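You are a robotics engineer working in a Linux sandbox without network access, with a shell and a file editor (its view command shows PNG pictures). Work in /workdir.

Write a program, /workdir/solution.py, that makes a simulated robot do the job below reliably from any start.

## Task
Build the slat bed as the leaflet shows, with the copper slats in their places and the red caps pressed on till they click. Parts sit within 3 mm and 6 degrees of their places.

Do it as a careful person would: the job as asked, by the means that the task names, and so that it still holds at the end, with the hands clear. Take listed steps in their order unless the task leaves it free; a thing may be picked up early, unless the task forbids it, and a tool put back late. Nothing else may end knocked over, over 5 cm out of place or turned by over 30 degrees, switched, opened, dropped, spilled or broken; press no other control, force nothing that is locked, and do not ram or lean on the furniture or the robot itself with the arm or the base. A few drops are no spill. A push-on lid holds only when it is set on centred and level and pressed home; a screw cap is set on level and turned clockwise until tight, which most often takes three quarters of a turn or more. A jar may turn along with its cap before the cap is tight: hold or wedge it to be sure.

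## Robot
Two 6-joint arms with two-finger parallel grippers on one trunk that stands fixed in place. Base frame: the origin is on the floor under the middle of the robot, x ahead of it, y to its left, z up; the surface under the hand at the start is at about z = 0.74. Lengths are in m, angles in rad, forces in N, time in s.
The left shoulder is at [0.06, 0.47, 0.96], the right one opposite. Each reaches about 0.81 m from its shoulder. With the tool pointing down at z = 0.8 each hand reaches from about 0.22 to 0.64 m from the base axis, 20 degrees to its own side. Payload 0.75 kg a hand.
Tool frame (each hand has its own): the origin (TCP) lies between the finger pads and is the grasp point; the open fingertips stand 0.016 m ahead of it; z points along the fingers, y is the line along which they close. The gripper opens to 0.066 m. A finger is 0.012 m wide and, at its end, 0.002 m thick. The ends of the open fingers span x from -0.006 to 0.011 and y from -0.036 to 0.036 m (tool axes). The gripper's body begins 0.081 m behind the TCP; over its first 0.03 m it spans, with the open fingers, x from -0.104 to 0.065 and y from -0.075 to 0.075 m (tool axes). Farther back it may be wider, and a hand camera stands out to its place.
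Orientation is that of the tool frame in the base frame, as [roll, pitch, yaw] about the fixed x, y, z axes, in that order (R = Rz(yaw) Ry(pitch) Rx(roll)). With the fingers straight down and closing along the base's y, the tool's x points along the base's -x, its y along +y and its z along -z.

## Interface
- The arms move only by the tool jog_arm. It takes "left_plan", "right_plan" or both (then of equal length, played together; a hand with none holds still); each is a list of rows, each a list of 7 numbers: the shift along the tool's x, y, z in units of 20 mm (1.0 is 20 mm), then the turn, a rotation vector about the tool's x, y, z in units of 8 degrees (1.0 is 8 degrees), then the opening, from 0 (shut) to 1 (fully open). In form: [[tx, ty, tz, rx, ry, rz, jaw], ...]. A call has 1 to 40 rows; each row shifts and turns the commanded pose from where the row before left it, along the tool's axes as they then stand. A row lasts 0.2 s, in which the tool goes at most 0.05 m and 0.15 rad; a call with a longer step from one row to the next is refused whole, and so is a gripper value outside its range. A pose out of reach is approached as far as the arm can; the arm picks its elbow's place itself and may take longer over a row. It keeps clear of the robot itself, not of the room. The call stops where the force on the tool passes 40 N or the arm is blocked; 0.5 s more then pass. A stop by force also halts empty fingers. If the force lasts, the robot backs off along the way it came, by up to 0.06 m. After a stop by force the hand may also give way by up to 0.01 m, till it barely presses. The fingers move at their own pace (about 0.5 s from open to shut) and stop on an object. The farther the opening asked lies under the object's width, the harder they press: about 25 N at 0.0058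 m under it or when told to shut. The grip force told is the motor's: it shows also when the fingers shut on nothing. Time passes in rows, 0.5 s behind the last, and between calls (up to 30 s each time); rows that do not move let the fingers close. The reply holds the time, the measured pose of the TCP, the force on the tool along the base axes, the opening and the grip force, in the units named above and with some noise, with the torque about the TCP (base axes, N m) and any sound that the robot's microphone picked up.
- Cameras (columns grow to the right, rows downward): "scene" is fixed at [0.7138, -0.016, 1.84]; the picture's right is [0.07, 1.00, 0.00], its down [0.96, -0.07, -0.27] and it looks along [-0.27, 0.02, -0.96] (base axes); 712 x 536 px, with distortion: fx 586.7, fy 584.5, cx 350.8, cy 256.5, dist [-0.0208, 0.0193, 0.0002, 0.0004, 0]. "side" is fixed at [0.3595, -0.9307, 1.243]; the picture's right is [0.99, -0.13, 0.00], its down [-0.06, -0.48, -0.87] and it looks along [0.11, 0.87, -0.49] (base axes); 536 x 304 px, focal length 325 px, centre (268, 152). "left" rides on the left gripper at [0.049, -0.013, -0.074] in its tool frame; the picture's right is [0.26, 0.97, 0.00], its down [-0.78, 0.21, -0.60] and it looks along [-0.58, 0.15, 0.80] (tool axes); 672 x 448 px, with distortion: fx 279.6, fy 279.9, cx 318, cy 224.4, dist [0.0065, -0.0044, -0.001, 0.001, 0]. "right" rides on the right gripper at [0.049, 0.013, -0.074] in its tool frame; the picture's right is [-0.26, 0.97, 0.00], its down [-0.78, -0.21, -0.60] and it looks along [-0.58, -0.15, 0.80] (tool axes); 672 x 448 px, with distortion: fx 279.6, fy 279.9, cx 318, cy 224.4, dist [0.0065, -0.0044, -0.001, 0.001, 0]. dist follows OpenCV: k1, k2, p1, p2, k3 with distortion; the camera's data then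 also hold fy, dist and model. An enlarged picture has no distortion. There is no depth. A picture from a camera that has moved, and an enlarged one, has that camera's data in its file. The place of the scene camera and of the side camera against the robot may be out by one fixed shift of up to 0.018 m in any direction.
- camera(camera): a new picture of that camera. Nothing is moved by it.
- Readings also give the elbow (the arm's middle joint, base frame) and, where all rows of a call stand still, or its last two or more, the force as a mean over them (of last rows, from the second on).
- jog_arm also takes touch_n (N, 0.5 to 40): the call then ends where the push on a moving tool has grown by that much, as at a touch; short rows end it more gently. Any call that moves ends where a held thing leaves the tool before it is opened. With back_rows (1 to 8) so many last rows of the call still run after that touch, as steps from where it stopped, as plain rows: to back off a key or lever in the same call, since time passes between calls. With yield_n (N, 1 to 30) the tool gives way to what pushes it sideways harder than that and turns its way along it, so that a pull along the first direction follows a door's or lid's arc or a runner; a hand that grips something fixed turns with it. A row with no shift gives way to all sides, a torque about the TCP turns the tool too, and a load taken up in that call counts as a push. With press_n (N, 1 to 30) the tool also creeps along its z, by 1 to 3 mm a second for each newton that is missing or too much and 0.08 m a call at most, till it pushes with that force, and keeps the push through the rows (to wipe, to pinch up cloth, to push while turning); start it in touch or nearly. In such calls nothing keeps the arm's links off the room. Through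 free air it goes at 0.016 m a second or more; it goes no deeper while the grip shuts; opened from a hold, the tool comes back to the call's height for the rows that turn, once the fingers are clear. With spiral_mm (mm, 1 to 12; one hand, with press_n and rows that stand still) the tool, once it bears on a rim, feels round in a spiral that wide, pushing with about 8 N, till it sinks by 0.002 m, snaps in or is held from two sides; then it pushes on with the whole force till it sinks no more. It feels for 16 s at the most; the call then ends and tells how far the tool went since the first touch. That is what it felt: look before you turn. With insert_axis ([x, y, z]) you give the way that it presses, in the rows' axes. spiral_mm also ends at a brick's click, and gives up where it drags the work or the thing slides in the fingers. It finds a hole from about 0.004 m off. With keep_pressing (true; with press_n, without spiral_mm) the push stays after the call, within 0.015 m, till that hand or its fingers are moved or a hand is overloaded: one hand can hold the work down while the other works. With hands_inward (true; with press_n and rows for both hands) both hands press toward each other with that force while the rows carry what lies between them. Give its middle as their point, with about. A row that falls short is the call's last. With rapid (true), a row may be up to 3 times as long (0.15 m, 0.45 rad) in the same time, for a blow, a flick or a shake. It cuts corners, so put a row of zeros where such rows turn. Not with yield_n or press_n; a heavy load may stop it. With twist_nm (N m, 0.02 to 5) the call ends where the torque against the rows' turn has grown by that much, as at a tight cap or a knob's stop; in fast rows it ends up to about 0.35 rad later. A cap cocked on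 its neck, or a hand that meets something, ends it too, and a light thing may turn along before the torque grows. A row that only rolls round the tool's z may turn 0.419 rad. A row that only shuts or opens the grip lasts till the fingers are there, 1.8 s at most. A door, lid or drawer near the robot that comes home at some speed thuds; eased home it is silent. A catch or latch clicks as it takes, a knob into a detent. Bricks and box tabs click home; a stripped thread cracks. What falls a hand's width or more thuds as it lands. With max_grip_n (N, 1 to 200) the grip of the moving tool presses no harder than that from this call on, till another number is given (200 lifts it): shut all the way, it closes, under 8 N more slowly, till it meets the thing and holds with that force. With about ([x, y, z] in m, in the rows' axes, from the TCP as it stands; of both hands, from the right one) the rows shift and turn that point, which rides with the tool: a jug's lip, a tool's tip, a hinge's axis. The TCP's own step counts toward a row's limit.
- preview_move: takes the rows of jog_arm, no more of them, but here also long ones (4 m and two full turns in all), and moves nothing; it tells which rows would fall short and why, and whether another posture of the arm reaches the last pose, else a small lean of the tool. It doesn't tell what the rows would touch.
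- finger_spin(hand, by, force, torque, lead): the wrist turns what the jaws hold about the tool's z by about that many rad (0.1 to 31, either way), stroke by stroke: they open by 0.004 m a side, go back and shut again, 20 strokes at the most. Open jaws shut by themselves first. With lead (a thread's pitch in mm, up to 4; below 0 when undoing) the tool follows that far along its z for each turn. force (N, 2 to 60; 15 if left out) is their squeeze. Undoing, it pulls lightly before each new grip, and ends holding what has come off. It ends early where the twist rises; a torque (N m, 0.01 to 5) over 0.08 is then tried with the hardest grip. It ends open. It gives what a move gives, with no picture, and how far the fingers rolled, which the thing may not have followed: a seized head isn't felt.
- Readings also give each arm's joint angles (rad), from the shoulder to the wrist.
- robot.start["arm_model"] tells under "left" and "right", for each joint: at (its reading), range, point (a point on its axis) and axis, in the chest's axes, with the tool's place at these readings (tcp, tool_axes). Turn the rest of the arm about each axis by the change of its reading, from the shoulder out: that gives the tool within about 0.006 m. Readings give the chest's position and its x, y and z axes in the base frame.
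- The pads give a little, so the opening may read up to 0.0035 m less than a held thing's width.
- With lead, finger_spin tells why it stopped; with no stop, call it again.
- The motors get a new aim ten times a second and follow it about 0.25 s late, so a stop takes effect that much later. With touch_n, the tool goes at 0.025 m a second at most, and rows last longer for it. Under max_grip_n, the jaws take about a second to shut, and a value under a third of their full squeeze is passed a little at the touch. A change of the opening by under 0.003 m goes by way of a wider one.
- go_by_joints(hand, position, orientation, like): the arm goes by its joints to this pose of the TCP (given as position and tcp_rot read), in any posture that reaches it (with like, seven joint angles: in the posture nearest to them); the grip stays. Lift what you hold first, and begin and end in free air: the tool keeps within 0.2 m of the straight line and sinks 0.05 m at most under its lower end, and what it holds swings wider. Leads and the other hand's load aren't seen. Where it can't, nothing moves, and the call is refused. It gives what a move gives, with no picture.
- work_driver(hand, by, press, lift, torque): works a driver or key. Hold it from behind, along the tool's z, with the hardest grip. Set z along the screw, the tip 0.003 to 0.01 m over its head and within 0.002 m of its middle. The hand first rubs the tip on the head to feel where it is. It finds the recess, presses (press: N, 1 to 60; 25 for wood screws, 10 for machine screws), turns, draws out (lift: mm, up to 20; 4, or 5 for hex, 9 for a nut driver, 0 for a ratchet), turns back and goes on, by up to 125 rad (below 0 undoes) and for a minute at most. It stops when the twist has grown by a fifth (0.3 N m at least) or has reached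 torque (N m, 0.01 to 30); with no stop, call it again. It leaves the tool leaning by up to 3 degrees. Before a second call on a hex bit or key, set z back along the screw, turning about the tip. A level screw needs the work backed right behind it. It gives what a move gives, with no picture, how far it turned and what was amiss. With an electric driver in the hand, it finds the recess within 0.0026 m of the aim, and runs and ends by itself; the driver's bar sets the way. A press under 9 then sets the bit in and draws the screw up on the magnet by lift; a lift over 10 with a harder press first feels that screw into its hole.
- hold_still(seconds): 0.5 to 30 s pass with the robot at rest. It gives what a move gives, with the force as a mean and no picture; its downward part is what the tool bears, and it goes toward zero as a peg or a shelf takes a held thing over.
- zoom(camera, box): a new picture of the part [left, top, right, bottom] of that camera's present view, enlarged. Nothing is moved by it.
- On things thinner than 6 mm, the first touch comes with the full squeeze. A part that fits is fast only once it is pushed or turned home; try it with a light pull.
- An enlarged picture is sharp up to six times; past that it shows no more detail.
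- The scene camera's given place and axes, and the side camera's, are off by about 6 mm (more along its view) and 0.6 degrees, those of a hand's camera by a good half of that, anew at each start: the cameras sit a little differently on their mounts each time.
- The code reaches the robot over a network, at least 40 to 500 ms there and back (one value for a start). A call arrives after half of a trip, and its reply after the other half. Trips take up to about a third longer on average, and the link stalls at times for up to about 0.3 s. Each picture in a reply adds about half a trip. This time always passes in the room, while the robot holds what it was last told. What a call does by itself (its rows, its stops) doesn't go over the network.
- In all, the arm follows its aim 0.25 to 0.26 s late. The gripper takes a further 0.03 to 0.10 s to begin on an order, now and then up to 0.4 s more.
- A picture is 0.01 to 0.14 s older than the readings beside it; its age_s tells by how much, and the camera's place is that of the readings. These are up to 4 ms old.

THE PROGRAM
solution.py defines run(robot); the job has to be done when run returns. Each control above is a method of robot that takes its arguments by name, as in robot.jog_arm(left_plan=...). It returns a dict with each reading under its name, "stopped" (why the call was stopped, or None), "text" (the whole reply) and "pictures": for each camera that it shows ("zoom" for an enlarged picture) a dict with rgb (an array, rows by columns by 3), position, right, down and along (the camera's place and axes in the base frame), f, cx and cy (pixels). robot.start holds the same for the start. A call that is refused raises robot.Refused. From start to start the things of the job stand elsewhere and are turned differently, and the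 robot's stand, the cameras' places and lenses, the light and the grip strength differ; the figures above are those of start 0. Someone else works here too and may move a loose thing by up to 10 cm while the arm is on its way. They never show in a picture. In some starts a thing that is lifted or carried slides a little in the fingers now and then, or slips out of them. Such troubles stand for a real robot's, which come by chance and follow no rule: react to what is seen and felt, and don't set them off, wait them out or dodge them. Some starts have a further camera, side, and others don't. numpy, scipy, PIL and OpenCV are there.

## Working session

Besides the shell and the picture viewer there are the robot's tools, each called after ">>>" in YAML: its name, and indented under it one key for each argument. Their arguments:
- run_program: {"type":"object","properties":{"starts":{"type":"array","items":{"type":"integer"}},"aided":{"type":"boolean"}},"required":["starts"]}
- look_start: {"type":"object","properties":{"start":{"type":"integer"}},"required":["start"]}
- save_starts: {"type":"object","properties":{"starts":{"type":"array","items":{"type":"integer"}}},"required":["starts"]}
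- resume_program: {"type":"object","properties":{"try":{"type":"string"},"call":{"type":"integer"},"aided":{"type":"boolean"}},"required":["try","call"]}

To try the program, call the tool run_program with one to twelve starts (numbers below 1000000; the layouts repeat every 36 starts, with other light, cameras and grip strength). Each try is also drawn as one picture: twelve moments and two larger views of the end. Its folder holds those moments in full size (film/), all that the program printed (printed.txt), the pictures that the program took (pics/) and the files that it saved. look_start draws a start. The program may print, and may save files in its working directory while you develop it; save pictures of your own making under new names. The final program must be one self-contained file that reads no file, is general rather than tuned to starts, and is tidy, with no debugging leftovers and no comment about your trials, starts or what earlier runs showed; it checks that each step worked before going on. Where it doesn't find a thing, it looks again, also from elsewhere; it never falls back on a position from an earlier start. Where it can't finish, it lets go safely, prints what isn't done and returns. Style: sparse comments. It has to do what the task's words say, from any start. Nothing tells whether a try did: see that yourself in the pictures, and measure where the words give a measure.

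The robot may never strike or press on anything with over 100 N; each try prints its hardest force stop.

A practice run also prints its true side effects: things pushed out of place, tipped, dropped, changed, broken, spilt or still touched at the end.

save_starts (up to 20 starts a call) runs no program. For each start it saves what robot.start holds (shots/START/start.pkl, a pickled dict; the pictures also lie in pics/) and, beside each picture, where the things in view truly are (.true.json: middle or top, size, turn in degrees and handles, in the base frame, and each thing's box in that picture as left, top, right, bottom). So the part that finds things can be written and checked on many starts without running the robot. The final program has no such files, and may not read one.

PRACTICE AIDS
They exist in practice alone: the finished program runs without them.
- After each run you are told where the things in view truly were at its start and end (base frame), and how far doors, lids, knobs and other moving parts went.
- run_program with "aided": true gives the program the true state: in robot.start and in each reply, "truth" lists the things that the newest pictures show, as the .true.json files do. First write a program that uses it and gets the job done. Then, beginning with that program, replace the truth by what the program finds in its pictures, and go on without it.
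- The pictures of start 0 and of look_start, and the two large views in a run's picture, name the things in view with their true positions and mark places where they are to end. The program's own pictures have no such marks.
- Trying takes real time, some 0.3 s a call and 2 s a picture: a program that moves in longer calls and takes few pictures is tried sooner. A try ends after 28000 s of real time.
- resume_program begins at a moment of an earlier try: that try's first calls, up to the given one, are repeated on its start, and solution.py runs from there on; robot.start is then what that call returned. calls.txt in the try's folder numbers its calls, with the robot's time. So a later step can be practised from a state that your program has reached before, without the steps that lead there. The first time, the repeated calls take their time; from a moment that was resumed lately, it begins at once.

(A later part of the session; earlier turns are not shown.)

```bash
cd /workdir; ls; ls dev runs; cat solution.py; wc -l dev/*.py
```

```text
dev
pics
runs
shots
solution.py
start0
v
dev:
__pycache__
an1.py
band.py
cal0.pkl
cal1.pkl
ctl.py
edges.pkl
geo.py
kin.py
lay.py
lib0.py
mont.py
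rect.py
shapefit.py
t.py
t2.py
t3.py
t4.py
t5.py
t6.py
t7.py
t8.py
t9.py
vis.py

runs:
003_start14
004_start0
005_start0
006_start0
007_start0
008_start0
009_start0
010_start0
010_start14
010_start7
011_start0
011_start14
011_start7
012_start0
import sys; sys.path.insert(0,'/workdir/dev')
from ctl import *
from vis import carry
np.set_printoptions(suppress=True,linewidth=200)
def scene(b,p,w=60):
    c=b.r.start['pictures']['scene']; u,v=proj(c,p); b.zoom('scene',[u-w,v-w*.75,u+w,v+w*.75])
def main(b):
    L,R=Arm(b,'left'),Arm(b,'right'); F=flat(0.448,-0.006,0.74,np.radians(36))
    for A in(L,R):
        A.learn=lambda *a:None; A.lo=np.array([-3,5,4,-2,-2,-2])*1e-3; A.hi=np.array([3,38,17,2,5,3])*1e-3
    L.go(down([.38,.16,.93],-90,42))
    for yaw,jaw in((0,.3),(90,.3),(-90+1,.3)):
        R.go(down([.38,-.12,.90],yaw,0),jaw); c=b.cam('left'); u,v=proj(c,[.38,-.12,.97]); b.zoom('left',[u-180,max(0,v-120),u+180,max(0,v-120)+240]); scene(b,[.38,-.12,.97],90)
    R.go(down([.38,-.25,.90],0,0))
    grips=[down([.08,.088,.036],180,0),down([-.144,-.0,.04],90,0)]
    grips=[down([.06,.088,.036],0,10),down([-.144,-.0,.04],90,15)]
    hand=lambda F,i:F@grips[i]
    for i,A in enumerate((L,R)):
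        G=hand(F,i); A.go(up(G,.08),.5); A.line(G); A.grip(0); b.cam(A.h)
    for k in range(14):
        Fk=flat(0.448+min(k+1,9)*.012,-0.006,0.74,np.radians(36-max(0,k-8)*5))
        QS=[]
        for i,A in enumerate((L,R)):
            a=A.aim; q=A.ik(hand(Fk,i))-(A.lo+A.hi)/2; QS.append([a+(q-a)*(j+1)/4 for j in range(4)])
        r=both(b,(L,R),QS)
        print(k,*[(A.miss(hand(Fk,i))[:3].round(1),r[A.h+'_force'],r[A.h+'_opening']) for i,A in enumerate((L,R))])
        if r['stopped']: break
    scene(b,F[:3,3],140); b.cam('left'); b.cam('right'); b.cam('side')
    both(b,(L,R),[[(A.aim+A.q-(A.lo+A.hi)/2)/2,A.q-(A.lo+A.hi)/2] for A in(L,R)])
    for A in(L,R): A.grip(.5); A.line(up(A.true(),.08))
def run(robot):
    b=Bot(robot)
    b.joints('left',down([0.35,0.35,1.02])); b.joints('right',down([0.3,-0.25,1.0]))
    try: main(b)
    finally: b.save()
   12 dev/an1.py
   23 dev/band.py
   66 dev/ctl.py
   69 dev/geo.py
   21 dev/kin.py
   12 dev/lay.py
   70 dev/lib0.py
   10 dev/mont.py
   24 dev/rect.py
   69 dev/shapefit.py
   15 dev/t.py
   26 dev/t2.py
   41 dev/t3.py
   34 dev/t4.py
   14 dev/t5.py
   34 dev/t6.py
   12 dev/t7.py
   10 dev/t8.py
   28 dev/t9.py
  217 dev/vis.py
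  807 total
```

```bash
cd /workdir/dev; cat lib0.py kin.py ctl.py
```

```text
import numpy as np, pickle, time
from scipy.spatial.transform import Rotation as Rot
def T_of(p,R):
    T=np.eye(4); T[:3,:3]=R; T[:3,3]=p; return T
def read(r,h): return T_of(r[h+'_position'],Rot.from_euler('xyz',r[h+'_tcp_rot']).as_matrix())
def down(p,yaw=0,pitch=0,roll=0):
    # yaw: heading of the camera's view; pitch: fingers lean forward
    R=Rot.from_euler('z',yaw,degrees=True)*Rot.from_euler('y',-pitch,degrees=True)*Rot.from_euler('x',roll,degrees=True)*Rot.from_euler('y',180,degrees=True)
    return T_of(p,R.as_matrix())
class Bot:
    def __init__(s,robot):
        s.r=robot; s.last=robot.start; s.cmd={h:read(robot.start,h) for h in('left','right')}; s.jaw={'left':1.,'right':1.}; s.log=[]; s.n=0
    def call(s,name,**k):
        r=getattr(s.r,name)(**k); s.n+=1
        if 'time' in r: s.last=r
        s.log.append(dict(n=s.n,name=name,args=k,reply={a:b for a,b in r.items()},cmd={h:T.copy() for h,T in s.cmd.items()},last={a:b for a,b in s.last.items() if a!='pictures'}))
        return r
    def save(s,f='log.pkl'): pickle.dump((s.r.start,s.log),open(f,'wb'))
    def joints(s,h,T):
        s.cmd[h]=T.copy()
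        return s.call('go_by_joints',hand=h,position=T[:3,3].tolist(),orientation=Rot.from_matrix(T[:3,:3]).as_euler('xyz').tolist())
    def move(s,h,T,jaw=None,step=0.03,rest=0,**k):
        if jaw is not None: s.jaw[h]=jaw
        A=s.cmd[h]; d=T[:3,3]-A[:3,3]; w=Rot.from_matrix(A[:3,:3].T@T[:3,:3]).as_rotvec()
        n=int(max(1,np.ceil(np.linalg.norm(d)/step),np.ceil(np.linalg.norm(w)/0.12)))
        rows=[]
        for i in range(n):
            R=A[:3,:3]@Rot.from_rotvec(w*i/n).as_matrix()
            rows.append([*(R.T@d/n/0.02),*(np.degrees(w/n)/8),s.jaw[h]])
        rows+= [[0]*6+[s.jaw[h]]]*rest
        s.cmd[h]=T.copy()
        r=s.call('jog_arm',**{h+'_plan':[[float(x) for x in q] for q in rows]},**k)
        if r['stopped']: print('STOP',r['stopped'])
        return r
    def shift(s,h,d,**k):
        T=s.cmd[h].copy(); T[:3,3]+=d; return s.move(h,T,**k)
    def pose(s,h): return read(s.last,h)
    def err(s,h):
        M=s.pose(h); C=s.cmd[h]
        return ((M[:3,3]-C[:3,3])*1000).round(1), np.degrees(Rot.from_matrix(M[:3,:3]@C[:3,:3].T).as_rotvec()).round(2)
    def cam(s,c): return s.call('camera',camera=c)['pictures'][c]
    def zoom(s,c,box): return s.call('zoom',camera=c,box=[float(b) for b in box])['pictures']['zoom']
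def proj(c,p):
    d=np.array(p)-c['position']
    return np.array([c['cx']+c['f']*d@c['right']/(d@c['along']), c['cy']+c['f']*d@c['down']/(d@c['along'])])
from kin import *
def goto(b,h,T,jaw=None):
    K=Kin(h); qa=K.ik(b.cmd[h]); qb=K.ik(T)
    if qb is None or (qb>HI).any() or (qb<LO).any(): print('UNREACHABLE',T[:3,3],qb); return False
    if jaw is not None: b.jaw[h]=jaw
    n=1
    while True:
        P=[b.cmd[h]]+[K.fk(qa+(qb-qa)*(i+1)/n) for i in range(n)]
        D=[np.linalg.inv(A)@B for A,B in zip(P,P[1:])]
        if all(np.linalg.norm(d[:3,3])<0.04 and Rot.from_matrix(d[:3,:3]).magnitude()<0.14 for d in D): break
        n+=1
    rows=[[*map(float,d[:3,3]/0.02),*map(float,Rot.from_matrix(d[:3,:3]).as_rotvec(degrees=True)/8),b.jaw[h]] for d in D]
    b.cmd[h]=T.copy()
    for i in range(0,n,40):
        r=b.call('jog_arm',**{h+'_plan':rows[i:i+40]})
        if r['stopped']: print('STOP',r['stopped'])
    return True
def look(b,h,pts,k=3):
    c=b.cam(h)
    for p in pts:
        u,v=proj(c,p); w,hh=336/k,224/k
        u=np.clip(u,w,672-w); v=np.clip(v,hh,448-hh)
        b.zoom(h,[u-w,v-hh,u+w,v+hh])

def angles(r,h): return np.array(r[h+'_joint angles'])[J]*Kin(h).sg
import numpy as np
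from scipy.spatial.transform import Rotation as Rot
J=[0,1,3,4,5,6]
def Rz(a): c,s=np.cos(a),np.sin(a); return np.array([[c,-s,0],[s,c,0],[0,0,1.]])
def Ry(a): c,s=np.cos(a),np.sin(a); return np.array([[c,0,s],[0,1,0],[-s,0,c]])
OFF,L1,L2,L3=0.0596,0.3,0.3,0.1997
LO=np.array([-3.054,-1.815,0.035,-3.054,-1.83,-3.054]); HI=np.array([3.054,1.2217,3.106,3.054,2.199,3.054])
class Kin:
    def __init__(s,h):
        s.S=np.array([0.06,0.47 if h=='left' else -0.47,0.96]); s.sg=np.array([-1,1,1,-1,1,-1.]) if h=='left' else np.ones(6)
    def fk(s,q):
        A=Rz(q[0])@Ry(q[1]); B=A@Ry(q[2]); R=B@Rz(q[3])@Ry(q[4])@Rz(q[5])
        T=np.eye(4); T[:3,:3]=R; T[:3,3]=s.S+A@[OFF,0,L1]+B[:,2]*L2+R[:,2]*L3; return T
    def ik(s,T):
        w=T[:3,3]-L3*T[:3,2]-s.S; U=np.hypot(OFF,L1); d=np.linalg.norm(w); a0=np.arctan2(OFF,L1)
        c=(d*d-U*U-L2*L2)/(2*U*L2)
        if c>1: return None
        g=np.arccos(c); q1=np.arctan2(w[1],w[0])
        q2=np.arctan2(np.hypot(w[0],w[1]),w[2])-np.arctan2(L2*np.sin(g),U+L2*np.cos(g))-a0; q3=g+a0
        M=(Rz(q1)@Ry(q2+q3)).T@T[:3,:3]
        return np.array([q1,q2,q3,np.arctan2(M[1,2],M[0,2]),np.arccos(np.clip(M[2,2],-1,1)),np.arctan2(M[2,1],-M[2,0])])
from lib0 import *
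from vis import twist,untwist,inv,pose,flat
CAL0={'right':([13.99,-1.06,0.2,-17.41,-18.83,4.61],[-2.17,0.98,0.28,0.91,2.5,-7.31]),'left':([0.08,-10.82,-2.89,2.95,70.12,47.62],[0.37,5.19,-1.52,6.01,13.09,-0.47])}
class Arm:
    def __init__(s,b,h):
        s.b,s.h,s.K=b,h,Kin(h); s.off=np.array(CAL0[h][0])*1e-3; s.base=twist(np.array(CAL0[h][1])*1e-3)
        s.lo=np.array([-3.5,4,-4,-2,-5,-4.5])*1e-3; s.hi=np.array([3.5,35,20,2,10,4.5])*1e-3
    @property
    def q(s): return angles(s.b.last,s.h)
    @property
    def aim(s): return s.K.ik(s.b.cmd[s.h])
    def true(s): return s.base@s.K.fk(s.q+s.off)
    def ik(s,T): return s.K.ik(inv(s.base)@T)-s.off
    def send(s,qs,jaw=None,rest=0,**k):
        b,h=s.b,s.h
        if jaw is not None: b.jaw[h]=jaw
        P=[b.cmd[h]]+[s.K.fk(q) for q in qs]; D=[inv(A)@B for A,B in zip(P,P[1:])]
        rows=[[*map(float,d[:3,3]/0.02),*map(float,Rot.from_matrix(d[:3,:3]).as_rotvec(degrees=True)/8),b.jaw[h]] for d in D]+[[0]*6+[b.jaw[h]]]*rest
        b.cmd[h]=P[-1]
        for i in range(0,len(rows),40):
            r=b.call('jog_arm',**{h+'_plan':rows[i:i+40]},**k)
            if r['stopped'] or 'sound' in r['text']: print('  NOTE',r['stopped'],[l for l in r['text'].split('\n') if not l.startswith(('left_','right_','chest','time'))])
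        return r
    def lead(s,qa,qb,e,tol=0.0006):
        return np.where(qb-qa>tol,s.lo,np.where(qb-qa<-tol,s.hi,e))
    def learn(s,q0,last=None):
        q=s.q; e=q-s.aim; d=q-q0 if last is None else last
        s.lo=np.where(d>0.0015,e,s.lo); s.hi=np.where(d<-0.0015,e,s.hi)
    def go(s,T,jaw=None,step=0.035):
        qa=s.aim; q0=s.q; qb=s.ik(T); qb=qb-s.lead(q0,qb,q0-qa)
        assert (qb<HI).all() and (qb>LO).all(),qb
        n=1
        while True:
            P=[s.K.fk(qa+(qb-qa)*i/n) for i in range(n+1)]; D=[inv(A)@B for A,B in zip(P,P[1:])]
            if all(np.linalg.norm(d[:3,3])<step and Rot.from_matrix(d[:3,:3]).magnitude()<step*3.5 for d in D): break
            n+=1
        s.send([qa+(qb-qa)*(i+1)/n for i in range(n)],jaw); s.learn(q0)
    def miss(s,T):
        M=s.true(); return np.r_[(M[:3,3]-T[:3,3])*1e3,Rot.from_matrix(M[:3,:3]@T[:3,:3].T).as_rotvec(degrees=True)]
    def settle(s,T,n=4):
        for i in range(n):
            m=s.miss(T); print('   miss',m.round(2),'e',((s.q-s.aim)*1e3).round(0))
            if np.linalg.norm(m[:3])<.5 and np.linalg.norm(m[3:])<.2: break
            s.go(T)
    def line(s,T,step=0.008,learn=True,**k):
        A=s.true(); d=T[:3,3]-A[:3,3]; w=Rot.from_matrix(A[:3,:3].T@T[:3,:3]).as_rotvec()
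        n=int(max(1,np.ceil(np.linalg.norm(d)/step),np.ceil(np.linalg.norm(w)/(step*4))))
        Q=[s.q]+[s.ik(pose(A[:3,3]+d*(i+1)/n,A[:3,:3]@Rot.from_rotvec(w*(i+1)/n).as_matrix())) for i in range(n)]
        e=s.q-s.aim; out=[]; at=Q[0].copy()
        for q in Q[1:]:
            e=s.lead(at,q,e); at=np.where(abs(q-at)>0.0006,q,at); out.append(at-e)
        r=s.send(out,**k)
        if learn: s.learn(Q[0],np.where((Q[-1]-Q[-2])*(s.q-Q[0])>0,s.q-Q[0],0))
        print('  line miss',s.miss(T).round(2),'e',((s.q-s.aim)*1e3).round(0),'F',r[s.h+'_force'],r[s.h+'_opening'],r[s.h+'_grasp_force'])
        return r
    def grip(s,jaw):
        r=s.send([],jaw,2); print('  grip',r[s.h+'_opening'],r[s.h+'_grasp_force'],r[s.h+'_force'],r[s.h+'_ft_torque']); return r
def up(T,z): return pose((0,0,z))@T
def both(b,arms,QS,**k):
    plans={}
    for A,qs in zip(arms,QS):
        P=[b.cmd[A.h]]+[A.K.fk(q) for q in qs]; D=[inv(X)@Y for X,Y in zip(P,P[1:])]
        plans[A.h+'_plan']=[[*map(float,d[:3,3]/0.02),*map(float,Rot.from_matrix(d[:3,:3]).as_rotvec(degrees=True)/8),b.jaw[A.h]] for d in D]; b.cmd[A.h]=P[-1]
    r=b.call('jog_arm',**plans,**k)
    if r['stopped']: print(r['stopped'])
    return r
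```

```bash
cd /workdir/dev; cat vis.py geo.py lay.py
```

```text
import numpy as np, cv2
from scipy.spatial import ConvexHull
from scipy.spatial.transform import Rotation as Rot
MM=1e-3
inv=np.linalg.inv
def pose(p=(0,0,0),R=None):
    T=np.eye(4); T[:3,3]=p
    if R is not None: T[:3,:3]=R
    return T
def flat(x,y,z,yaw): return pose((x,y,z),Rot.from_euler('z',yaw).as_matrix())
def twist(v): return pose(v[:3],Rot.from_rotvec(v[3:]).as_matrix())
def untwist(T): return np.r_[T[:3,3],Rot.from_matrix(T[:3,:3]).as_rotvec()]
def carry(T,P): return np.asarray(P)@T[:3,:3].T+T[:3,3]
def hull(P,shrink=0.35*MM):
    E=np.unique(ConvexHull(P).equations.round(7),axis=0)
    E[:,3]+=shrink
    return E
def corners(x,y,z): return np.array([(a,b,c) for a in x for b in y for c in z],float)
class Shape:
    def __init__(s): s.segs=[]; s.solids=[]; s.posts=[]
    def line(s,P,closed=False):
        P=np.array(P,float)*MM
        s.segs+=list(zip(P,np.roll(P,-1,0)))[:None if closed else -1]
    def solid(s,P): s.solids.append(hull(np.array(P,float)*MM))
    def plate(s,prof,t,swap=False,off=0):
        F=[[(y+off,a,z) if swap else (a,y+off,z) for a,z in prof] for y in (-t/2,t/2)]
        for f in F: s.line(f,True)
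        for a,b in zip(*F): s.line([a,b])
    def ring(s,x,y,z,r,n=16): s.line([(x+r*np.cos(a),y+r*np.sin(a),z) for a in np.arange(n)*2*np.pi/n],True)
    def post(s,x,y,r,z0,z1):
        s.posts.append(np.array([x,y,r,z0,z1])*MM)
        s.solid([(x+r*np.cos(a),y+r*np.sin(a),z) for a in np.arange(8)*np.pi/4 for z in(z0,z1)])
class View:
    def __init__(s,pic):
        s.rgb=pic['rgb']; s.f=pic['f']; s.c=np.array([pic['cx'],pic['cy']])-0.5
        s.T=pose(pic['position'],Rot.from_matrix(np.c_[pic['right'],pic['down'],pic['along']]).as_matrix())
        s.size=np.array(s.rgb.shape[1::-1])
        if 'dist' in pic:
            K=np.array([[s.f,0,s.c[0]],[0,pic['fy'],s.c[1]],[0,0,1]]); N=K.copy(); N[1,1]=s.f
            s.rgb=cv2.undistort(s.rgb,K,np.array(pic['dist'],float),None,N)
        s.log=cv2.GaussianBlur(np.log(s.rgb.astype('f4')+12),(0,0),0.7)
    def pixel(s,P,T=None):
        Q=carry(inv(s.T if T is None else T),P)
        return s.c+s.f*Q[...,:2]/np.maximum(Q[...,2:],1e-3)
def hidden(eye,P,solids):
    out=np.zeros(len(P),bool); D=(P-eye)
    for E in solids:
        a=E[:,:3]@eye+E[:,3]; d=D@E[:,:3].T
        t=-a/np.where(np.abs(d)<1e-12,1e-12,d)
        out|=np.where(d<0,t,0).max(1)<np.where(d>=0,t,1).min(1)
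    return out
def placed(T,solids): 
    W=inv(T); return [E@W for E in solids]
def outline(view,C,shape,T,solids,gap=6):
    eye=carry(inv(T),C[:3,3]); S=list(shape.segs)
    for x,y,r,z0,z1 in shape.posts:
        d=eye[:2]-(x,y); L=np.linalg.norm(d)
        if L>1.2*r:
            for sg in(1,-1):
                a=np.arctan2(d[1],d[0])+sg*np.arccos(r/L); p=(x+r*np.cos(a),y+r*np.sin(a))
                S.append((np.r_[p,z0],np.r_[p,z1]))
    S=np.array(S); A,B=S[:,0],S[:,1]; L=np.linalg.norm(B-A,axis=1)
    n=np.maximum(1,(L/(0.8*MM)).astype(int)); k=np.repeat(np.arange(len(S)),n)
    t=(np.arange(len(k))-np.repeat(np.cumsum(n)-n,n)+.5)/n[k]
    P=A[k]+(B-A)[k]*t[:,None]; D=((B-A)/L[:,None])[k]
    M=inv(C)@T; Q=carry(M,P); V=D@M[:3,:3].T; z=np.maximum(Q[:,2],1e-3)
    u=view.c+view.f*Q[:,:2]/z[:,None]
    du=view.f*(V[:,:2]-Q[:,:2]*(V[:,2]/z)[:,None])/z[:,None]
    px=np.linalg.norm(du,axis=1)*(L/n)[k]*(Q[:,2]>0.02)
    tot=np.bincount(k,px); run=np.cumsum(px); run-=np.repeat(np.r_[0,np.cumsum(tot)[:-1]],n)
    sp=(tot/np.maximum(1,np.floor(tot/gap)))[k]+1e-9
    ok=(np.floor(run/sp+.5)>np.floor((run-px)/sp+.5))&(tot[k]>2.5)&(u>3).all(1)&(u<view.size-4).all(1)
    i=np.flatnonzero(ok); i=i[~hidden(C[:3,3],carry(T,P[i]),solids)]
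    return P[i],D[i],k[i]
def image_of(view,C,T,P,D):
    M=inv(C)@T; Q=carry(M,P); V=D@M[:3,:3].T; z=Q[:,2:]
    u=view.c+view.f*Q[:,:2]/z; t=V[:,:2]-Q[:,:2]*V[:,2:]/z; t/=np.linalg.norm(t,axis=1)[:,None]+1e-12
    G=np.zeros((len(P),2,3)); G[:,0,0]=G[:,1,1]=1; G[:,:,2]=-Q[:,:2]/z
    G=(G*(view.f/z)[:,:,None])@C[:3,:3].T
    return u,np.c_[-t[:,1],t[:,0]],G
def edges_near(view,u,n,reach):
    s=np.arange(-reach-1,reach+1.01,0.5); t=np.c_[n[:,1],-n[:,0]]; prof=0
    for a in(-1.5,0,1.5):
        X=(u[:,None]+n[:,None]*s[:,None]+t[:,None]*a).astype('f4')
        prof=prof+cv2.remap(view.log,X[...,0],X[...,1],cv2.INTER_CUBIC,borderMode=cv2.BORDER_REPLICATE)/3
    m=np.sqrt(((prof[:,2:]-prof[:,:-2])**2).mean(2)); l,c,r=m[:,:-2],m[:,1:-1],m[:,2:]
    w=np.where((c>l)&(c>=r),c*c/(c*c+0.03**2),0)*(c>0.012)
    d=s[2:-2]+0.25*(l-r)/np.minimum(l-2*c+r,-1e-9)*(w>0)
    top=np.argsort(-w,1)[:,:max(2,int(reach*.7))]
    return np.take_along_axis(d,top,1),np.take_along_axis(w,top,1)
def draw(view,C,items,solids=(),k=1,gap=3):
    im=np.clip(255*(view.rgb/255.)**0.7,0,255).astype('u1'); im=cv2.resize(im,None,fx=k,fy=k,interpolation=cv2.INTER_CUBIC)
    so=list(solids)+[E for sh,T in items for E in placed(T,sh.solids)]
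    for j,(sh,T) in enumerate(items):
        P,D,_=outline(view,C,sh,T,so,gap)
        for x,y in ((view.pixel(carry(T,P),C)+.5)*k-.5).round().astype(int): im[y,x]=[(255,0,255),(0,255,255),(0,255,0)][j%3]
    return im
class Node:
    """An uncertain pose, given in the frame of its parent."""
    def __init__(s,T,sd=None,parent=None,cov=None):
        s.rel=T.copy(); s.parent=parent; s.expect(sd,cov)
    def expect(s,sd=None,cov=None):
        s.mean=s.rel.copy(); s.cov=np.diag(np.square(sd)) if sd is not None else cov
    @property
    def T(s): return s.rel if s.parent is None else s.parent.T@s.rel
    def chain(s): return [s]+(s.parent.chain() if s.parent else [])
class Thing:
    def __init__(s,shape,node): s.shape=shape; s.node=node
def sd(mm,deg): return np.r_[np.broadcast_to(mm,3)*MM,np.radians(np.broadcast_to(deg,3))]
def motion(view,thing,X,free):
    """How the points X move against the camera per unit of each free twist."""
    M=np.zeros((len(X),3,6*len(free)))
    for j,n in enumerate(free):
        sg=(n in thing.node.chain())-(n in view.node.chain())
        if sg:
            T=n.T; M[:,:,6*j:6*j+3]=sg*T[:3,:3]
            M[:,:,6*j+3:6*j+6]=sg*np.cross(T[:3,:3].T[None],(X-T[:3,3])[:,None]).transpose(0,2,1)
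    return M
def oriented(view):
    if not hasattr(view,'maps'):
        L=view.log; gx,gy=cv2.Sobel(L,-1,1,0,scale=1/8),cv2.Sobel(L,-1,0,1,scale=1/8)
        a,b,c=(gx*gx).mean(2),(gx*gy).mean(2),(gy*gy).mean(2); m=np.sqrt(a+c); th=0.5*np.arctan2(2*b,a-c)
        U,V=np.meshgrid(*[np.arange(n,dtype='f4') for n in view.size]); dx,dy=np.cos(th),np.sin(th)
        peak=(m>=cv2.remap(m,U+dx,V+dy,cv2.INTER_LINEAR))&(m>=cv2.remap(m,U-dx,V-dy,cv2.INTER_LINEAR))
        w=peak*m*m/(m*m+0.03**2)*(m>0.012)
        view.maps={0:[(w*np.maximum(0,np.cos(2*(th-k*np.pi/8)))**4).astype('f4') for k in range(8)]}
    return view.maps
def spread(view,r):
    maps=oriented(view)
    if r not in maps:
        maps[r]=np.array([cv2.GaussianBlur(cv2.dilate(m,np.ones((2*(r//2)+1,)*2,'u1')),(0,0),r*.5+.3) for m in maps[0]])
        maps[r]-=0.5*np.array([cv2.blur(m,(8*r+1,)*2) for m in maps[r]])
    return maps[r]
class Fit:
    def __init__(s,views,things,free,blockers=(),gap=6):
        s.views,s.things,s.free,s.blockers,s.gap=views,things,free,blockers,gap
        s.cov=np.zeros((6*len(free),)*2)
        for j,n in enumerate(free): s.cov[6*j:6*j+6,6*j:6*j+6]=n.cov
        s.info=inv(s.cov+1e-14*np.eye(len(s.cov)))
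    def sample(s):
        so=[E for t in (*s.things,*s.blockers) for E in placed(t.node.T,t.shape.solids)]; s.sets=[]
        for v in s.views:
            own=so+[E for t in getattr(v,'blockers',()) for E in placed(t.node.T,t.shape.solids)]
            for t in s.things:
                P,D,k=outline(v,v.node.T,t.shape,t.node.T,own,s.gap)
                if len(P): s.sets.append((v,t,P,D,k))
    def linear(s):
        for v,t,P,D,k in s.sets:
            u,n,G=image_of(v,v.node.T,t.node.T,P,D)
            yield v,u,n,G@motion(v,t,carry(t.node.T,P),s.free)
    def offset(s): return np.concatenate([untwist(inv(n.mean)@n.rel) for n in s.free])
    def step(s,x):
        for n,d in zip(s.free,x.reshape(-1,6)): n.rel=n.rel@twist(d)
    def state(s): return [n.rel.copy() for n in s.free]
    def restore(s,st):
        for n,T in zip(s.free,st): n.rel=T.copy()
    def refine(s,reach):
        L=list(s.linear())
        J=np.vstack([np.einsum('ni,nij->nj',n,Ju) for v,u,n,Ju in L])
        d,w=(np.vstack(a) for a in zip(*[edges_near(v,u,n,reach) for v,u,n,Ju in L]))
        trust=np.concatenate([np.full(len(P),min(1,40/len(P))**.5)/np.sqrt(np.maximum(1,np.bincount(k)[k]/6)) for v,t,P,D,k in s.sets])
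        x=np.zeros(J.shape[1]); x0=s.offset()
        for sg in np.geomspace(max(reach*.5,.7),.7,8):
            p=w*np.exp(-0.5*((d-(J@x)[:,None])/sg)**2); tot=p.sum(1); a=trust*tot/(tot+.15)/sg**2
            H=(J.T*a)@J+s.info
            x=np.linalg.solve(H,J.T@(a*(p*d).sum(1)/(tot+1e-9))-s.info@x0)
        s.step(x); s.post=inv(H); s.res=d-(J@x)[:,None]; s.w=w; s.J=J; s.trust=trust
        s.hit=(w*np.exp(-0.5*(s.res/.8)**2)).max(1); x0=x0+x
        s.score=s.hit.mean()-0.002*x0@s.info@x0
        return np.sqrt(np.mean((J@x)**2))
    def search(s,tries=2500,keep=6):
        rng=np.random.default_rng(0); L=list(s.linear()); n=sum(len(l[1]) for l in L); skip=max(1,n//300)
        L=[(v,u[::skip],(np.round(np.arctan2(m[::skip,1],m[::skip,0])*8/np.pi).astype(int)%8),Ju[::skip]) for v,u,m,Ju in L]
        root=np.linalg.cholesky(s.cov+1e-14*np.eye(len(s.cov))); x0=np.linalg.solve(root,s.offset())
        A=np.vstack([l[3] for l in L]).reshape(-1,len(root))@root
        _,S,Vt=np.linalg.svd(A/np.sqrt(len(A)/2),full_matrices=False); size=np.linalg.norm(S)
        if size<2.5: return [s.state()]
        B=root@Vt.T; z0=Vt@x0
        def value(Z,r):
            tot=0
            for v,u,o,Ju in L:
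                X=(u[...,None]+(Ju@B).astype('f4')@Z.T.astype('f4')+.5).astype(int)
                tot=tot+spread(v,r)[o[:,None],X[:,1].clip(0,v.size[1]-1),X[:,0].clip(0,v.size[0]-1)].sum(0)
            return tot/(len(A)/2)-0.003*((Z+z0)**2).sum(1)
        Z=rng.normal(size=(tries,len(S)))*1.2-z0; Z[0]=0
        r=int(np.clip(2**np.ceil(np.log2(size/3.5)),2,16))
        while r>=2:
            for rnd in range(2):
                Z=Z[np.argsort(-value(Z,r))[:400]]; best=[]
                for _ in range(24):
                    if not len(Z): break
                    best.append(Z[0]); Z=Z[np.linalg.norm((Z-Z[0])*S,axis=1)>r]
                best=np.array(best); Z=np.repeat(best,40,0)
                Z=np.vstack([best,Z+rng.normal(size=Z.shape)*np.minimum(.5,.4*r/(S+1e-9))])
            r//=2
        start=s.state(); out=[]
        for z in best[:keep]: s.restore(start); s.step(B@z); out.append(s.state())
        return out
    def run(s,wide=True,keep=5):
        s.sample()
        if not s.sets: s.score=0; s.hit=np.zeros(0); s.post=s.cov; return s
        cands=s.search(keep=keep) if wide else []
        if len(cands)>1:
            sc=[]
            for st in cands:
                s.restore(st); s.refine(4); s.refine(2); sc.append((s.score,s.state()))
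            s.restore(max(sc,key=lambda a:a[0])[1]); s.sample(); s.rivals=sorted([a[0] for a in sc])[::-1]
        if s.refine(4)>1: s.sample()
        s.refine(2.5); s.refine(2)
        return s
    def share(s,thing=None,view=None):
        m=np.concatenate([np.full(len(P),thing in(None,t) and view in(None,v)) for v,t,P,D,k in s.sets]) if s.sets else np.zeros(0,bool)
        return (s.hit[m].mean() if m.any() else 0.),int(m.sum())
    def sigma(s,n): j=6*s.free.index(n); return s.post[j:j+6,j:j+6]
def show(view,things,blockers=(),k=1,gap=3):
    so=[E for t in (*blockers,*getattr(view,'blockers',())) for E in placed(t.node.T,t.shape.solids)]
    return draw(view,view.node.T,[(t.shape,t.node.T) for t in things],so,k,gap)
from vis import *
G=dict(z0=1,wh2=45,pl=100,pw=37,pz=20,prad=8,pi=2.5,pb=1,fl=152,fw=89,wt=4,wh=45,floor=4,bx0=136.5,bx1=148.5,bh=48,by=85,sy=54,sw=2.5,ch=2.2,px=143,py=76,pr=3.5,ph=66,pc=1.2,
 cl=147,ct=4,chh=39,pitch=26,nw=2,nd=17,nc=2.2,cb=2.2,
 sl=85,st=3,sh=40,s2=64,sh2=18,sc=2,
 el=152,ew=10,eb=4,fx=105,ft=5.5,eh=36,hr=4.3,hx=143,
 kr=8,kh=18,kc=1.2)
def frame_shape(g):
    s=Shape(); L,W,H,t=g['fl'],g['fw'],g['wh'],g['wt']
    R=lambda x,y,z:[(x,y,z),(-x,y,z),(-x,-y,z),(x,-y,z)]
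    s.line(R(L,W,g['z0']),True); s.line(R(g['bx0'],W-t,g['floor']),True)
    for x,y,_ in R(L,W,0): s.line([(x,y,g['z0']),(x,y,H)])
    for e in(1,-1): s.line([(-L,e*W,H),(L,e*W,H)]); s.line([(e*L,t-W,g['wh2']),(e*L,W-t,g['wh2'])])
    s.solid(corners((-L,L),(-W,W),(0,g['floor'])))
    a,b,c,B=g['sy']-g['sw'],g['sy']+g['sw'],g['ch'],g['bh']; f=g['floor']
    for e in(1,-1):
        s.line([(-g['bx0'],e*(W-t),H),(g['bx0'],e*(W-t),H)])
        s.solid(corners((-L,L),(e*W,e*(W-t)),(0,H))); s.solid(corners((e*L,e*g['bx1']),(t-W,W-t),(0,g['wh2'])))
        for prof in([(-a,f),(-a,B-c),(c-a,B),(a-c,B),(a,B-c),(a,f)],*([(k*b,f),(k*b,B-c),(k*(b+c),B),(k*g['by'],B),(k*g['by'],f)] for k in(1,-1))):
            s.line([(e*g['bx0'],y,z) for y,z in prof]); s.line([(e*g['bx1'],y,z) for y,z in prof if z>f])
            for y,z in prof:
                if z>f: s.line([(e*g['bx0'],y,z),(e*g['bx1'],y,z)])
            s.solid([(e*x,y,z) for y,z in prof for x in(g['bx0'],g['bx1'])])
        for k in(1,-1):
            x,y=e*g['px'],k*g['py']; s.post(x,y,g['pr'],B,g['ph']-g['pc']); s.ring(x,y,g['ph']-g['pc'],g['pr'],12); s.ring(x,y,g['ph'],g['pr']-g['pc'],8)
    return s
def comb_shape(g):
    s=Shape(); L,H,c,w,t=g['cl'],g['chh'],g['nc'],g['nw'],g['ct']; b=g['cb']; X=(np.arange(10)-4.5)*g['pitch']; z=H-g['nd']
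    prof=[(L,H),(L,b),(L-b,0),(b-L,0),(-L,b),(-L,H)]
    for x in X: prof+=[(x-w-c,H),(x-w,H-c),(x-w,z),(x+w,z),(x+w,H-c),(x+w+c,H)]
    s.plate(prof,t); s.solid(corners((-L+b,L-b),(-t/2,t/2),(0,z)))
    for a,e in zip(np.r_[-L,X+w],np.r_[X-w,L]): s.solid([(x,y,h) for x,h in[(a,b),(e,b),(a,H-c),(e,H-c),(a+c,H),(e-c,H)] for y in(-t/2,t/2)])
    return s
def slat_shape(g):
    s=Shape(); L,H,l,h,c,t=g['sl'],g['sh'],g['s2'],g['sh2'],g['sc'],g['st']
    half=[(L-c,0),(L,c),(L,h),(l,h),(l,H-c),(l-c,H)]
    s.plate(half+[(-x,z) for x,z in half[::-1]],t)
    for part in(half[:3],[(l,0)]+half[4:]): s.solid([(k*x,y,z) for x,z in part for k in(1,-1) for y in(-t/2,t/2)])
    return s
def fence_shape(g):
    s=Shape(); L,W,b,l,t,H=g['el'],g['ew'],g['eb'],g['fx'],g['ft'],g['eh']
    s.plate([(L,0),(L,b),(-L,b),(-L,0)],2*W); s.plate([(l,b),(l,H),(-l,H),(-l,b)],t)
    s.solid(corners((-L,L),(-W,W),(0,b))); s.solid(corners((-l,l),(-t/2,t/2),(b,H)))
    for e in(1,-1): s.ring(e*g['hx'],0,b,g['hr'],12)
    return s
def cap_shape(g):
    s=Shape(); r,H,c=g['kr'],g['kh'],g['kc']
    s.post(0,0,r,0,H-c); s.ring(0,0,H-c,r); s.ring(0,0,g.get('k0',0),r)
    return s
def mount(h):
    k=1 if h=='left' else -1
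    R=np.c_[[k*0.26,0.97,0],[-0.78,k*0.21,-0.60],[-0.58,k*0.15,0.80]]
    return pose((0.049,-k*0.013,-0.074),Rot.from_matrix(R).as_matrix())
def finger_shape(opening):
    s=Shape(); g=opening*500
    for k in(1,-1):
        s.solid([(x,k*(g+y),z) for x,y,z in [(-8,-1,18),(8,-1,18),(-8,5,18),(8,5,18),(-22,-1,-45),(22,-1,-45),(-22,26,-30),(22,26,-30),(-22,26,-45),(22,26,-45)]])
        s.solid(corners((-22,22),(k*(g+1),k*(g+42)),(-24,-80)))
    return s

def pan_shape(g):
    s=Shape()
    def rr(inset,z):
        L,W,r=g['pl']-inset,g['pw']-inset,max(1,g['prad']-inset)
        return [(sx*(L-r)+r*np.cos(a),sy*(W-r)+r*np.sin(a),z) for k,(sx,sy) in enumerate([(1,1),(-1,1),(-1,-1),(1,-1)]) for a in (k+np.arange(4)/3)*np.pi/2]
    s.line(rr(0,g['pz']),True); s.line(rr(g['pi'],g['pz']),True); s.line(rr(g['pb'],0),True)
    L,W=g['pl']-1,g['pw']-1
    for e in(1,-1): s.solid(corners((8-L,L-8),(e*W,e*(W-2)),(0,g['pz']))); s.solid(corners((e*L,e*(L-2)),(8-W,W-8),(0,g['pz'])))
    s.solid(corners((3-L,L-3),(3-W,W-3),(-.3,2)))
    return s
import json,glob,numpy as np,pickle
def layout(n):
    seen={}
    for f in sorted(glob.glob(f'/workdir/shots/{n}/pics/000_*.true.json')):
        for t in json.load(open(f))['things']: seen[(t['name'],tuple(t['centre']))]=t
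    out={}
    for t in seen.values(): out.setdefault(t['name'],[]).append((t['centre'][0],t['centre'][1],t['yaw']))
    return out
if __name__=='__main__':
  for n in range(36):
    L=layout(n); sl=sorted(L['steel slat']+L['copper slat'],key=lambda a:a[1])
    print(n,'F',L['slat frame'],'P',L.get('slag pan'),'C',sorted(L['slat comb'],key=lambda a:-a[1]),'E',sorted(L['fence'],key=lambda a:-a[1]),'S',len(sl),sl[0],sl[-1])
```

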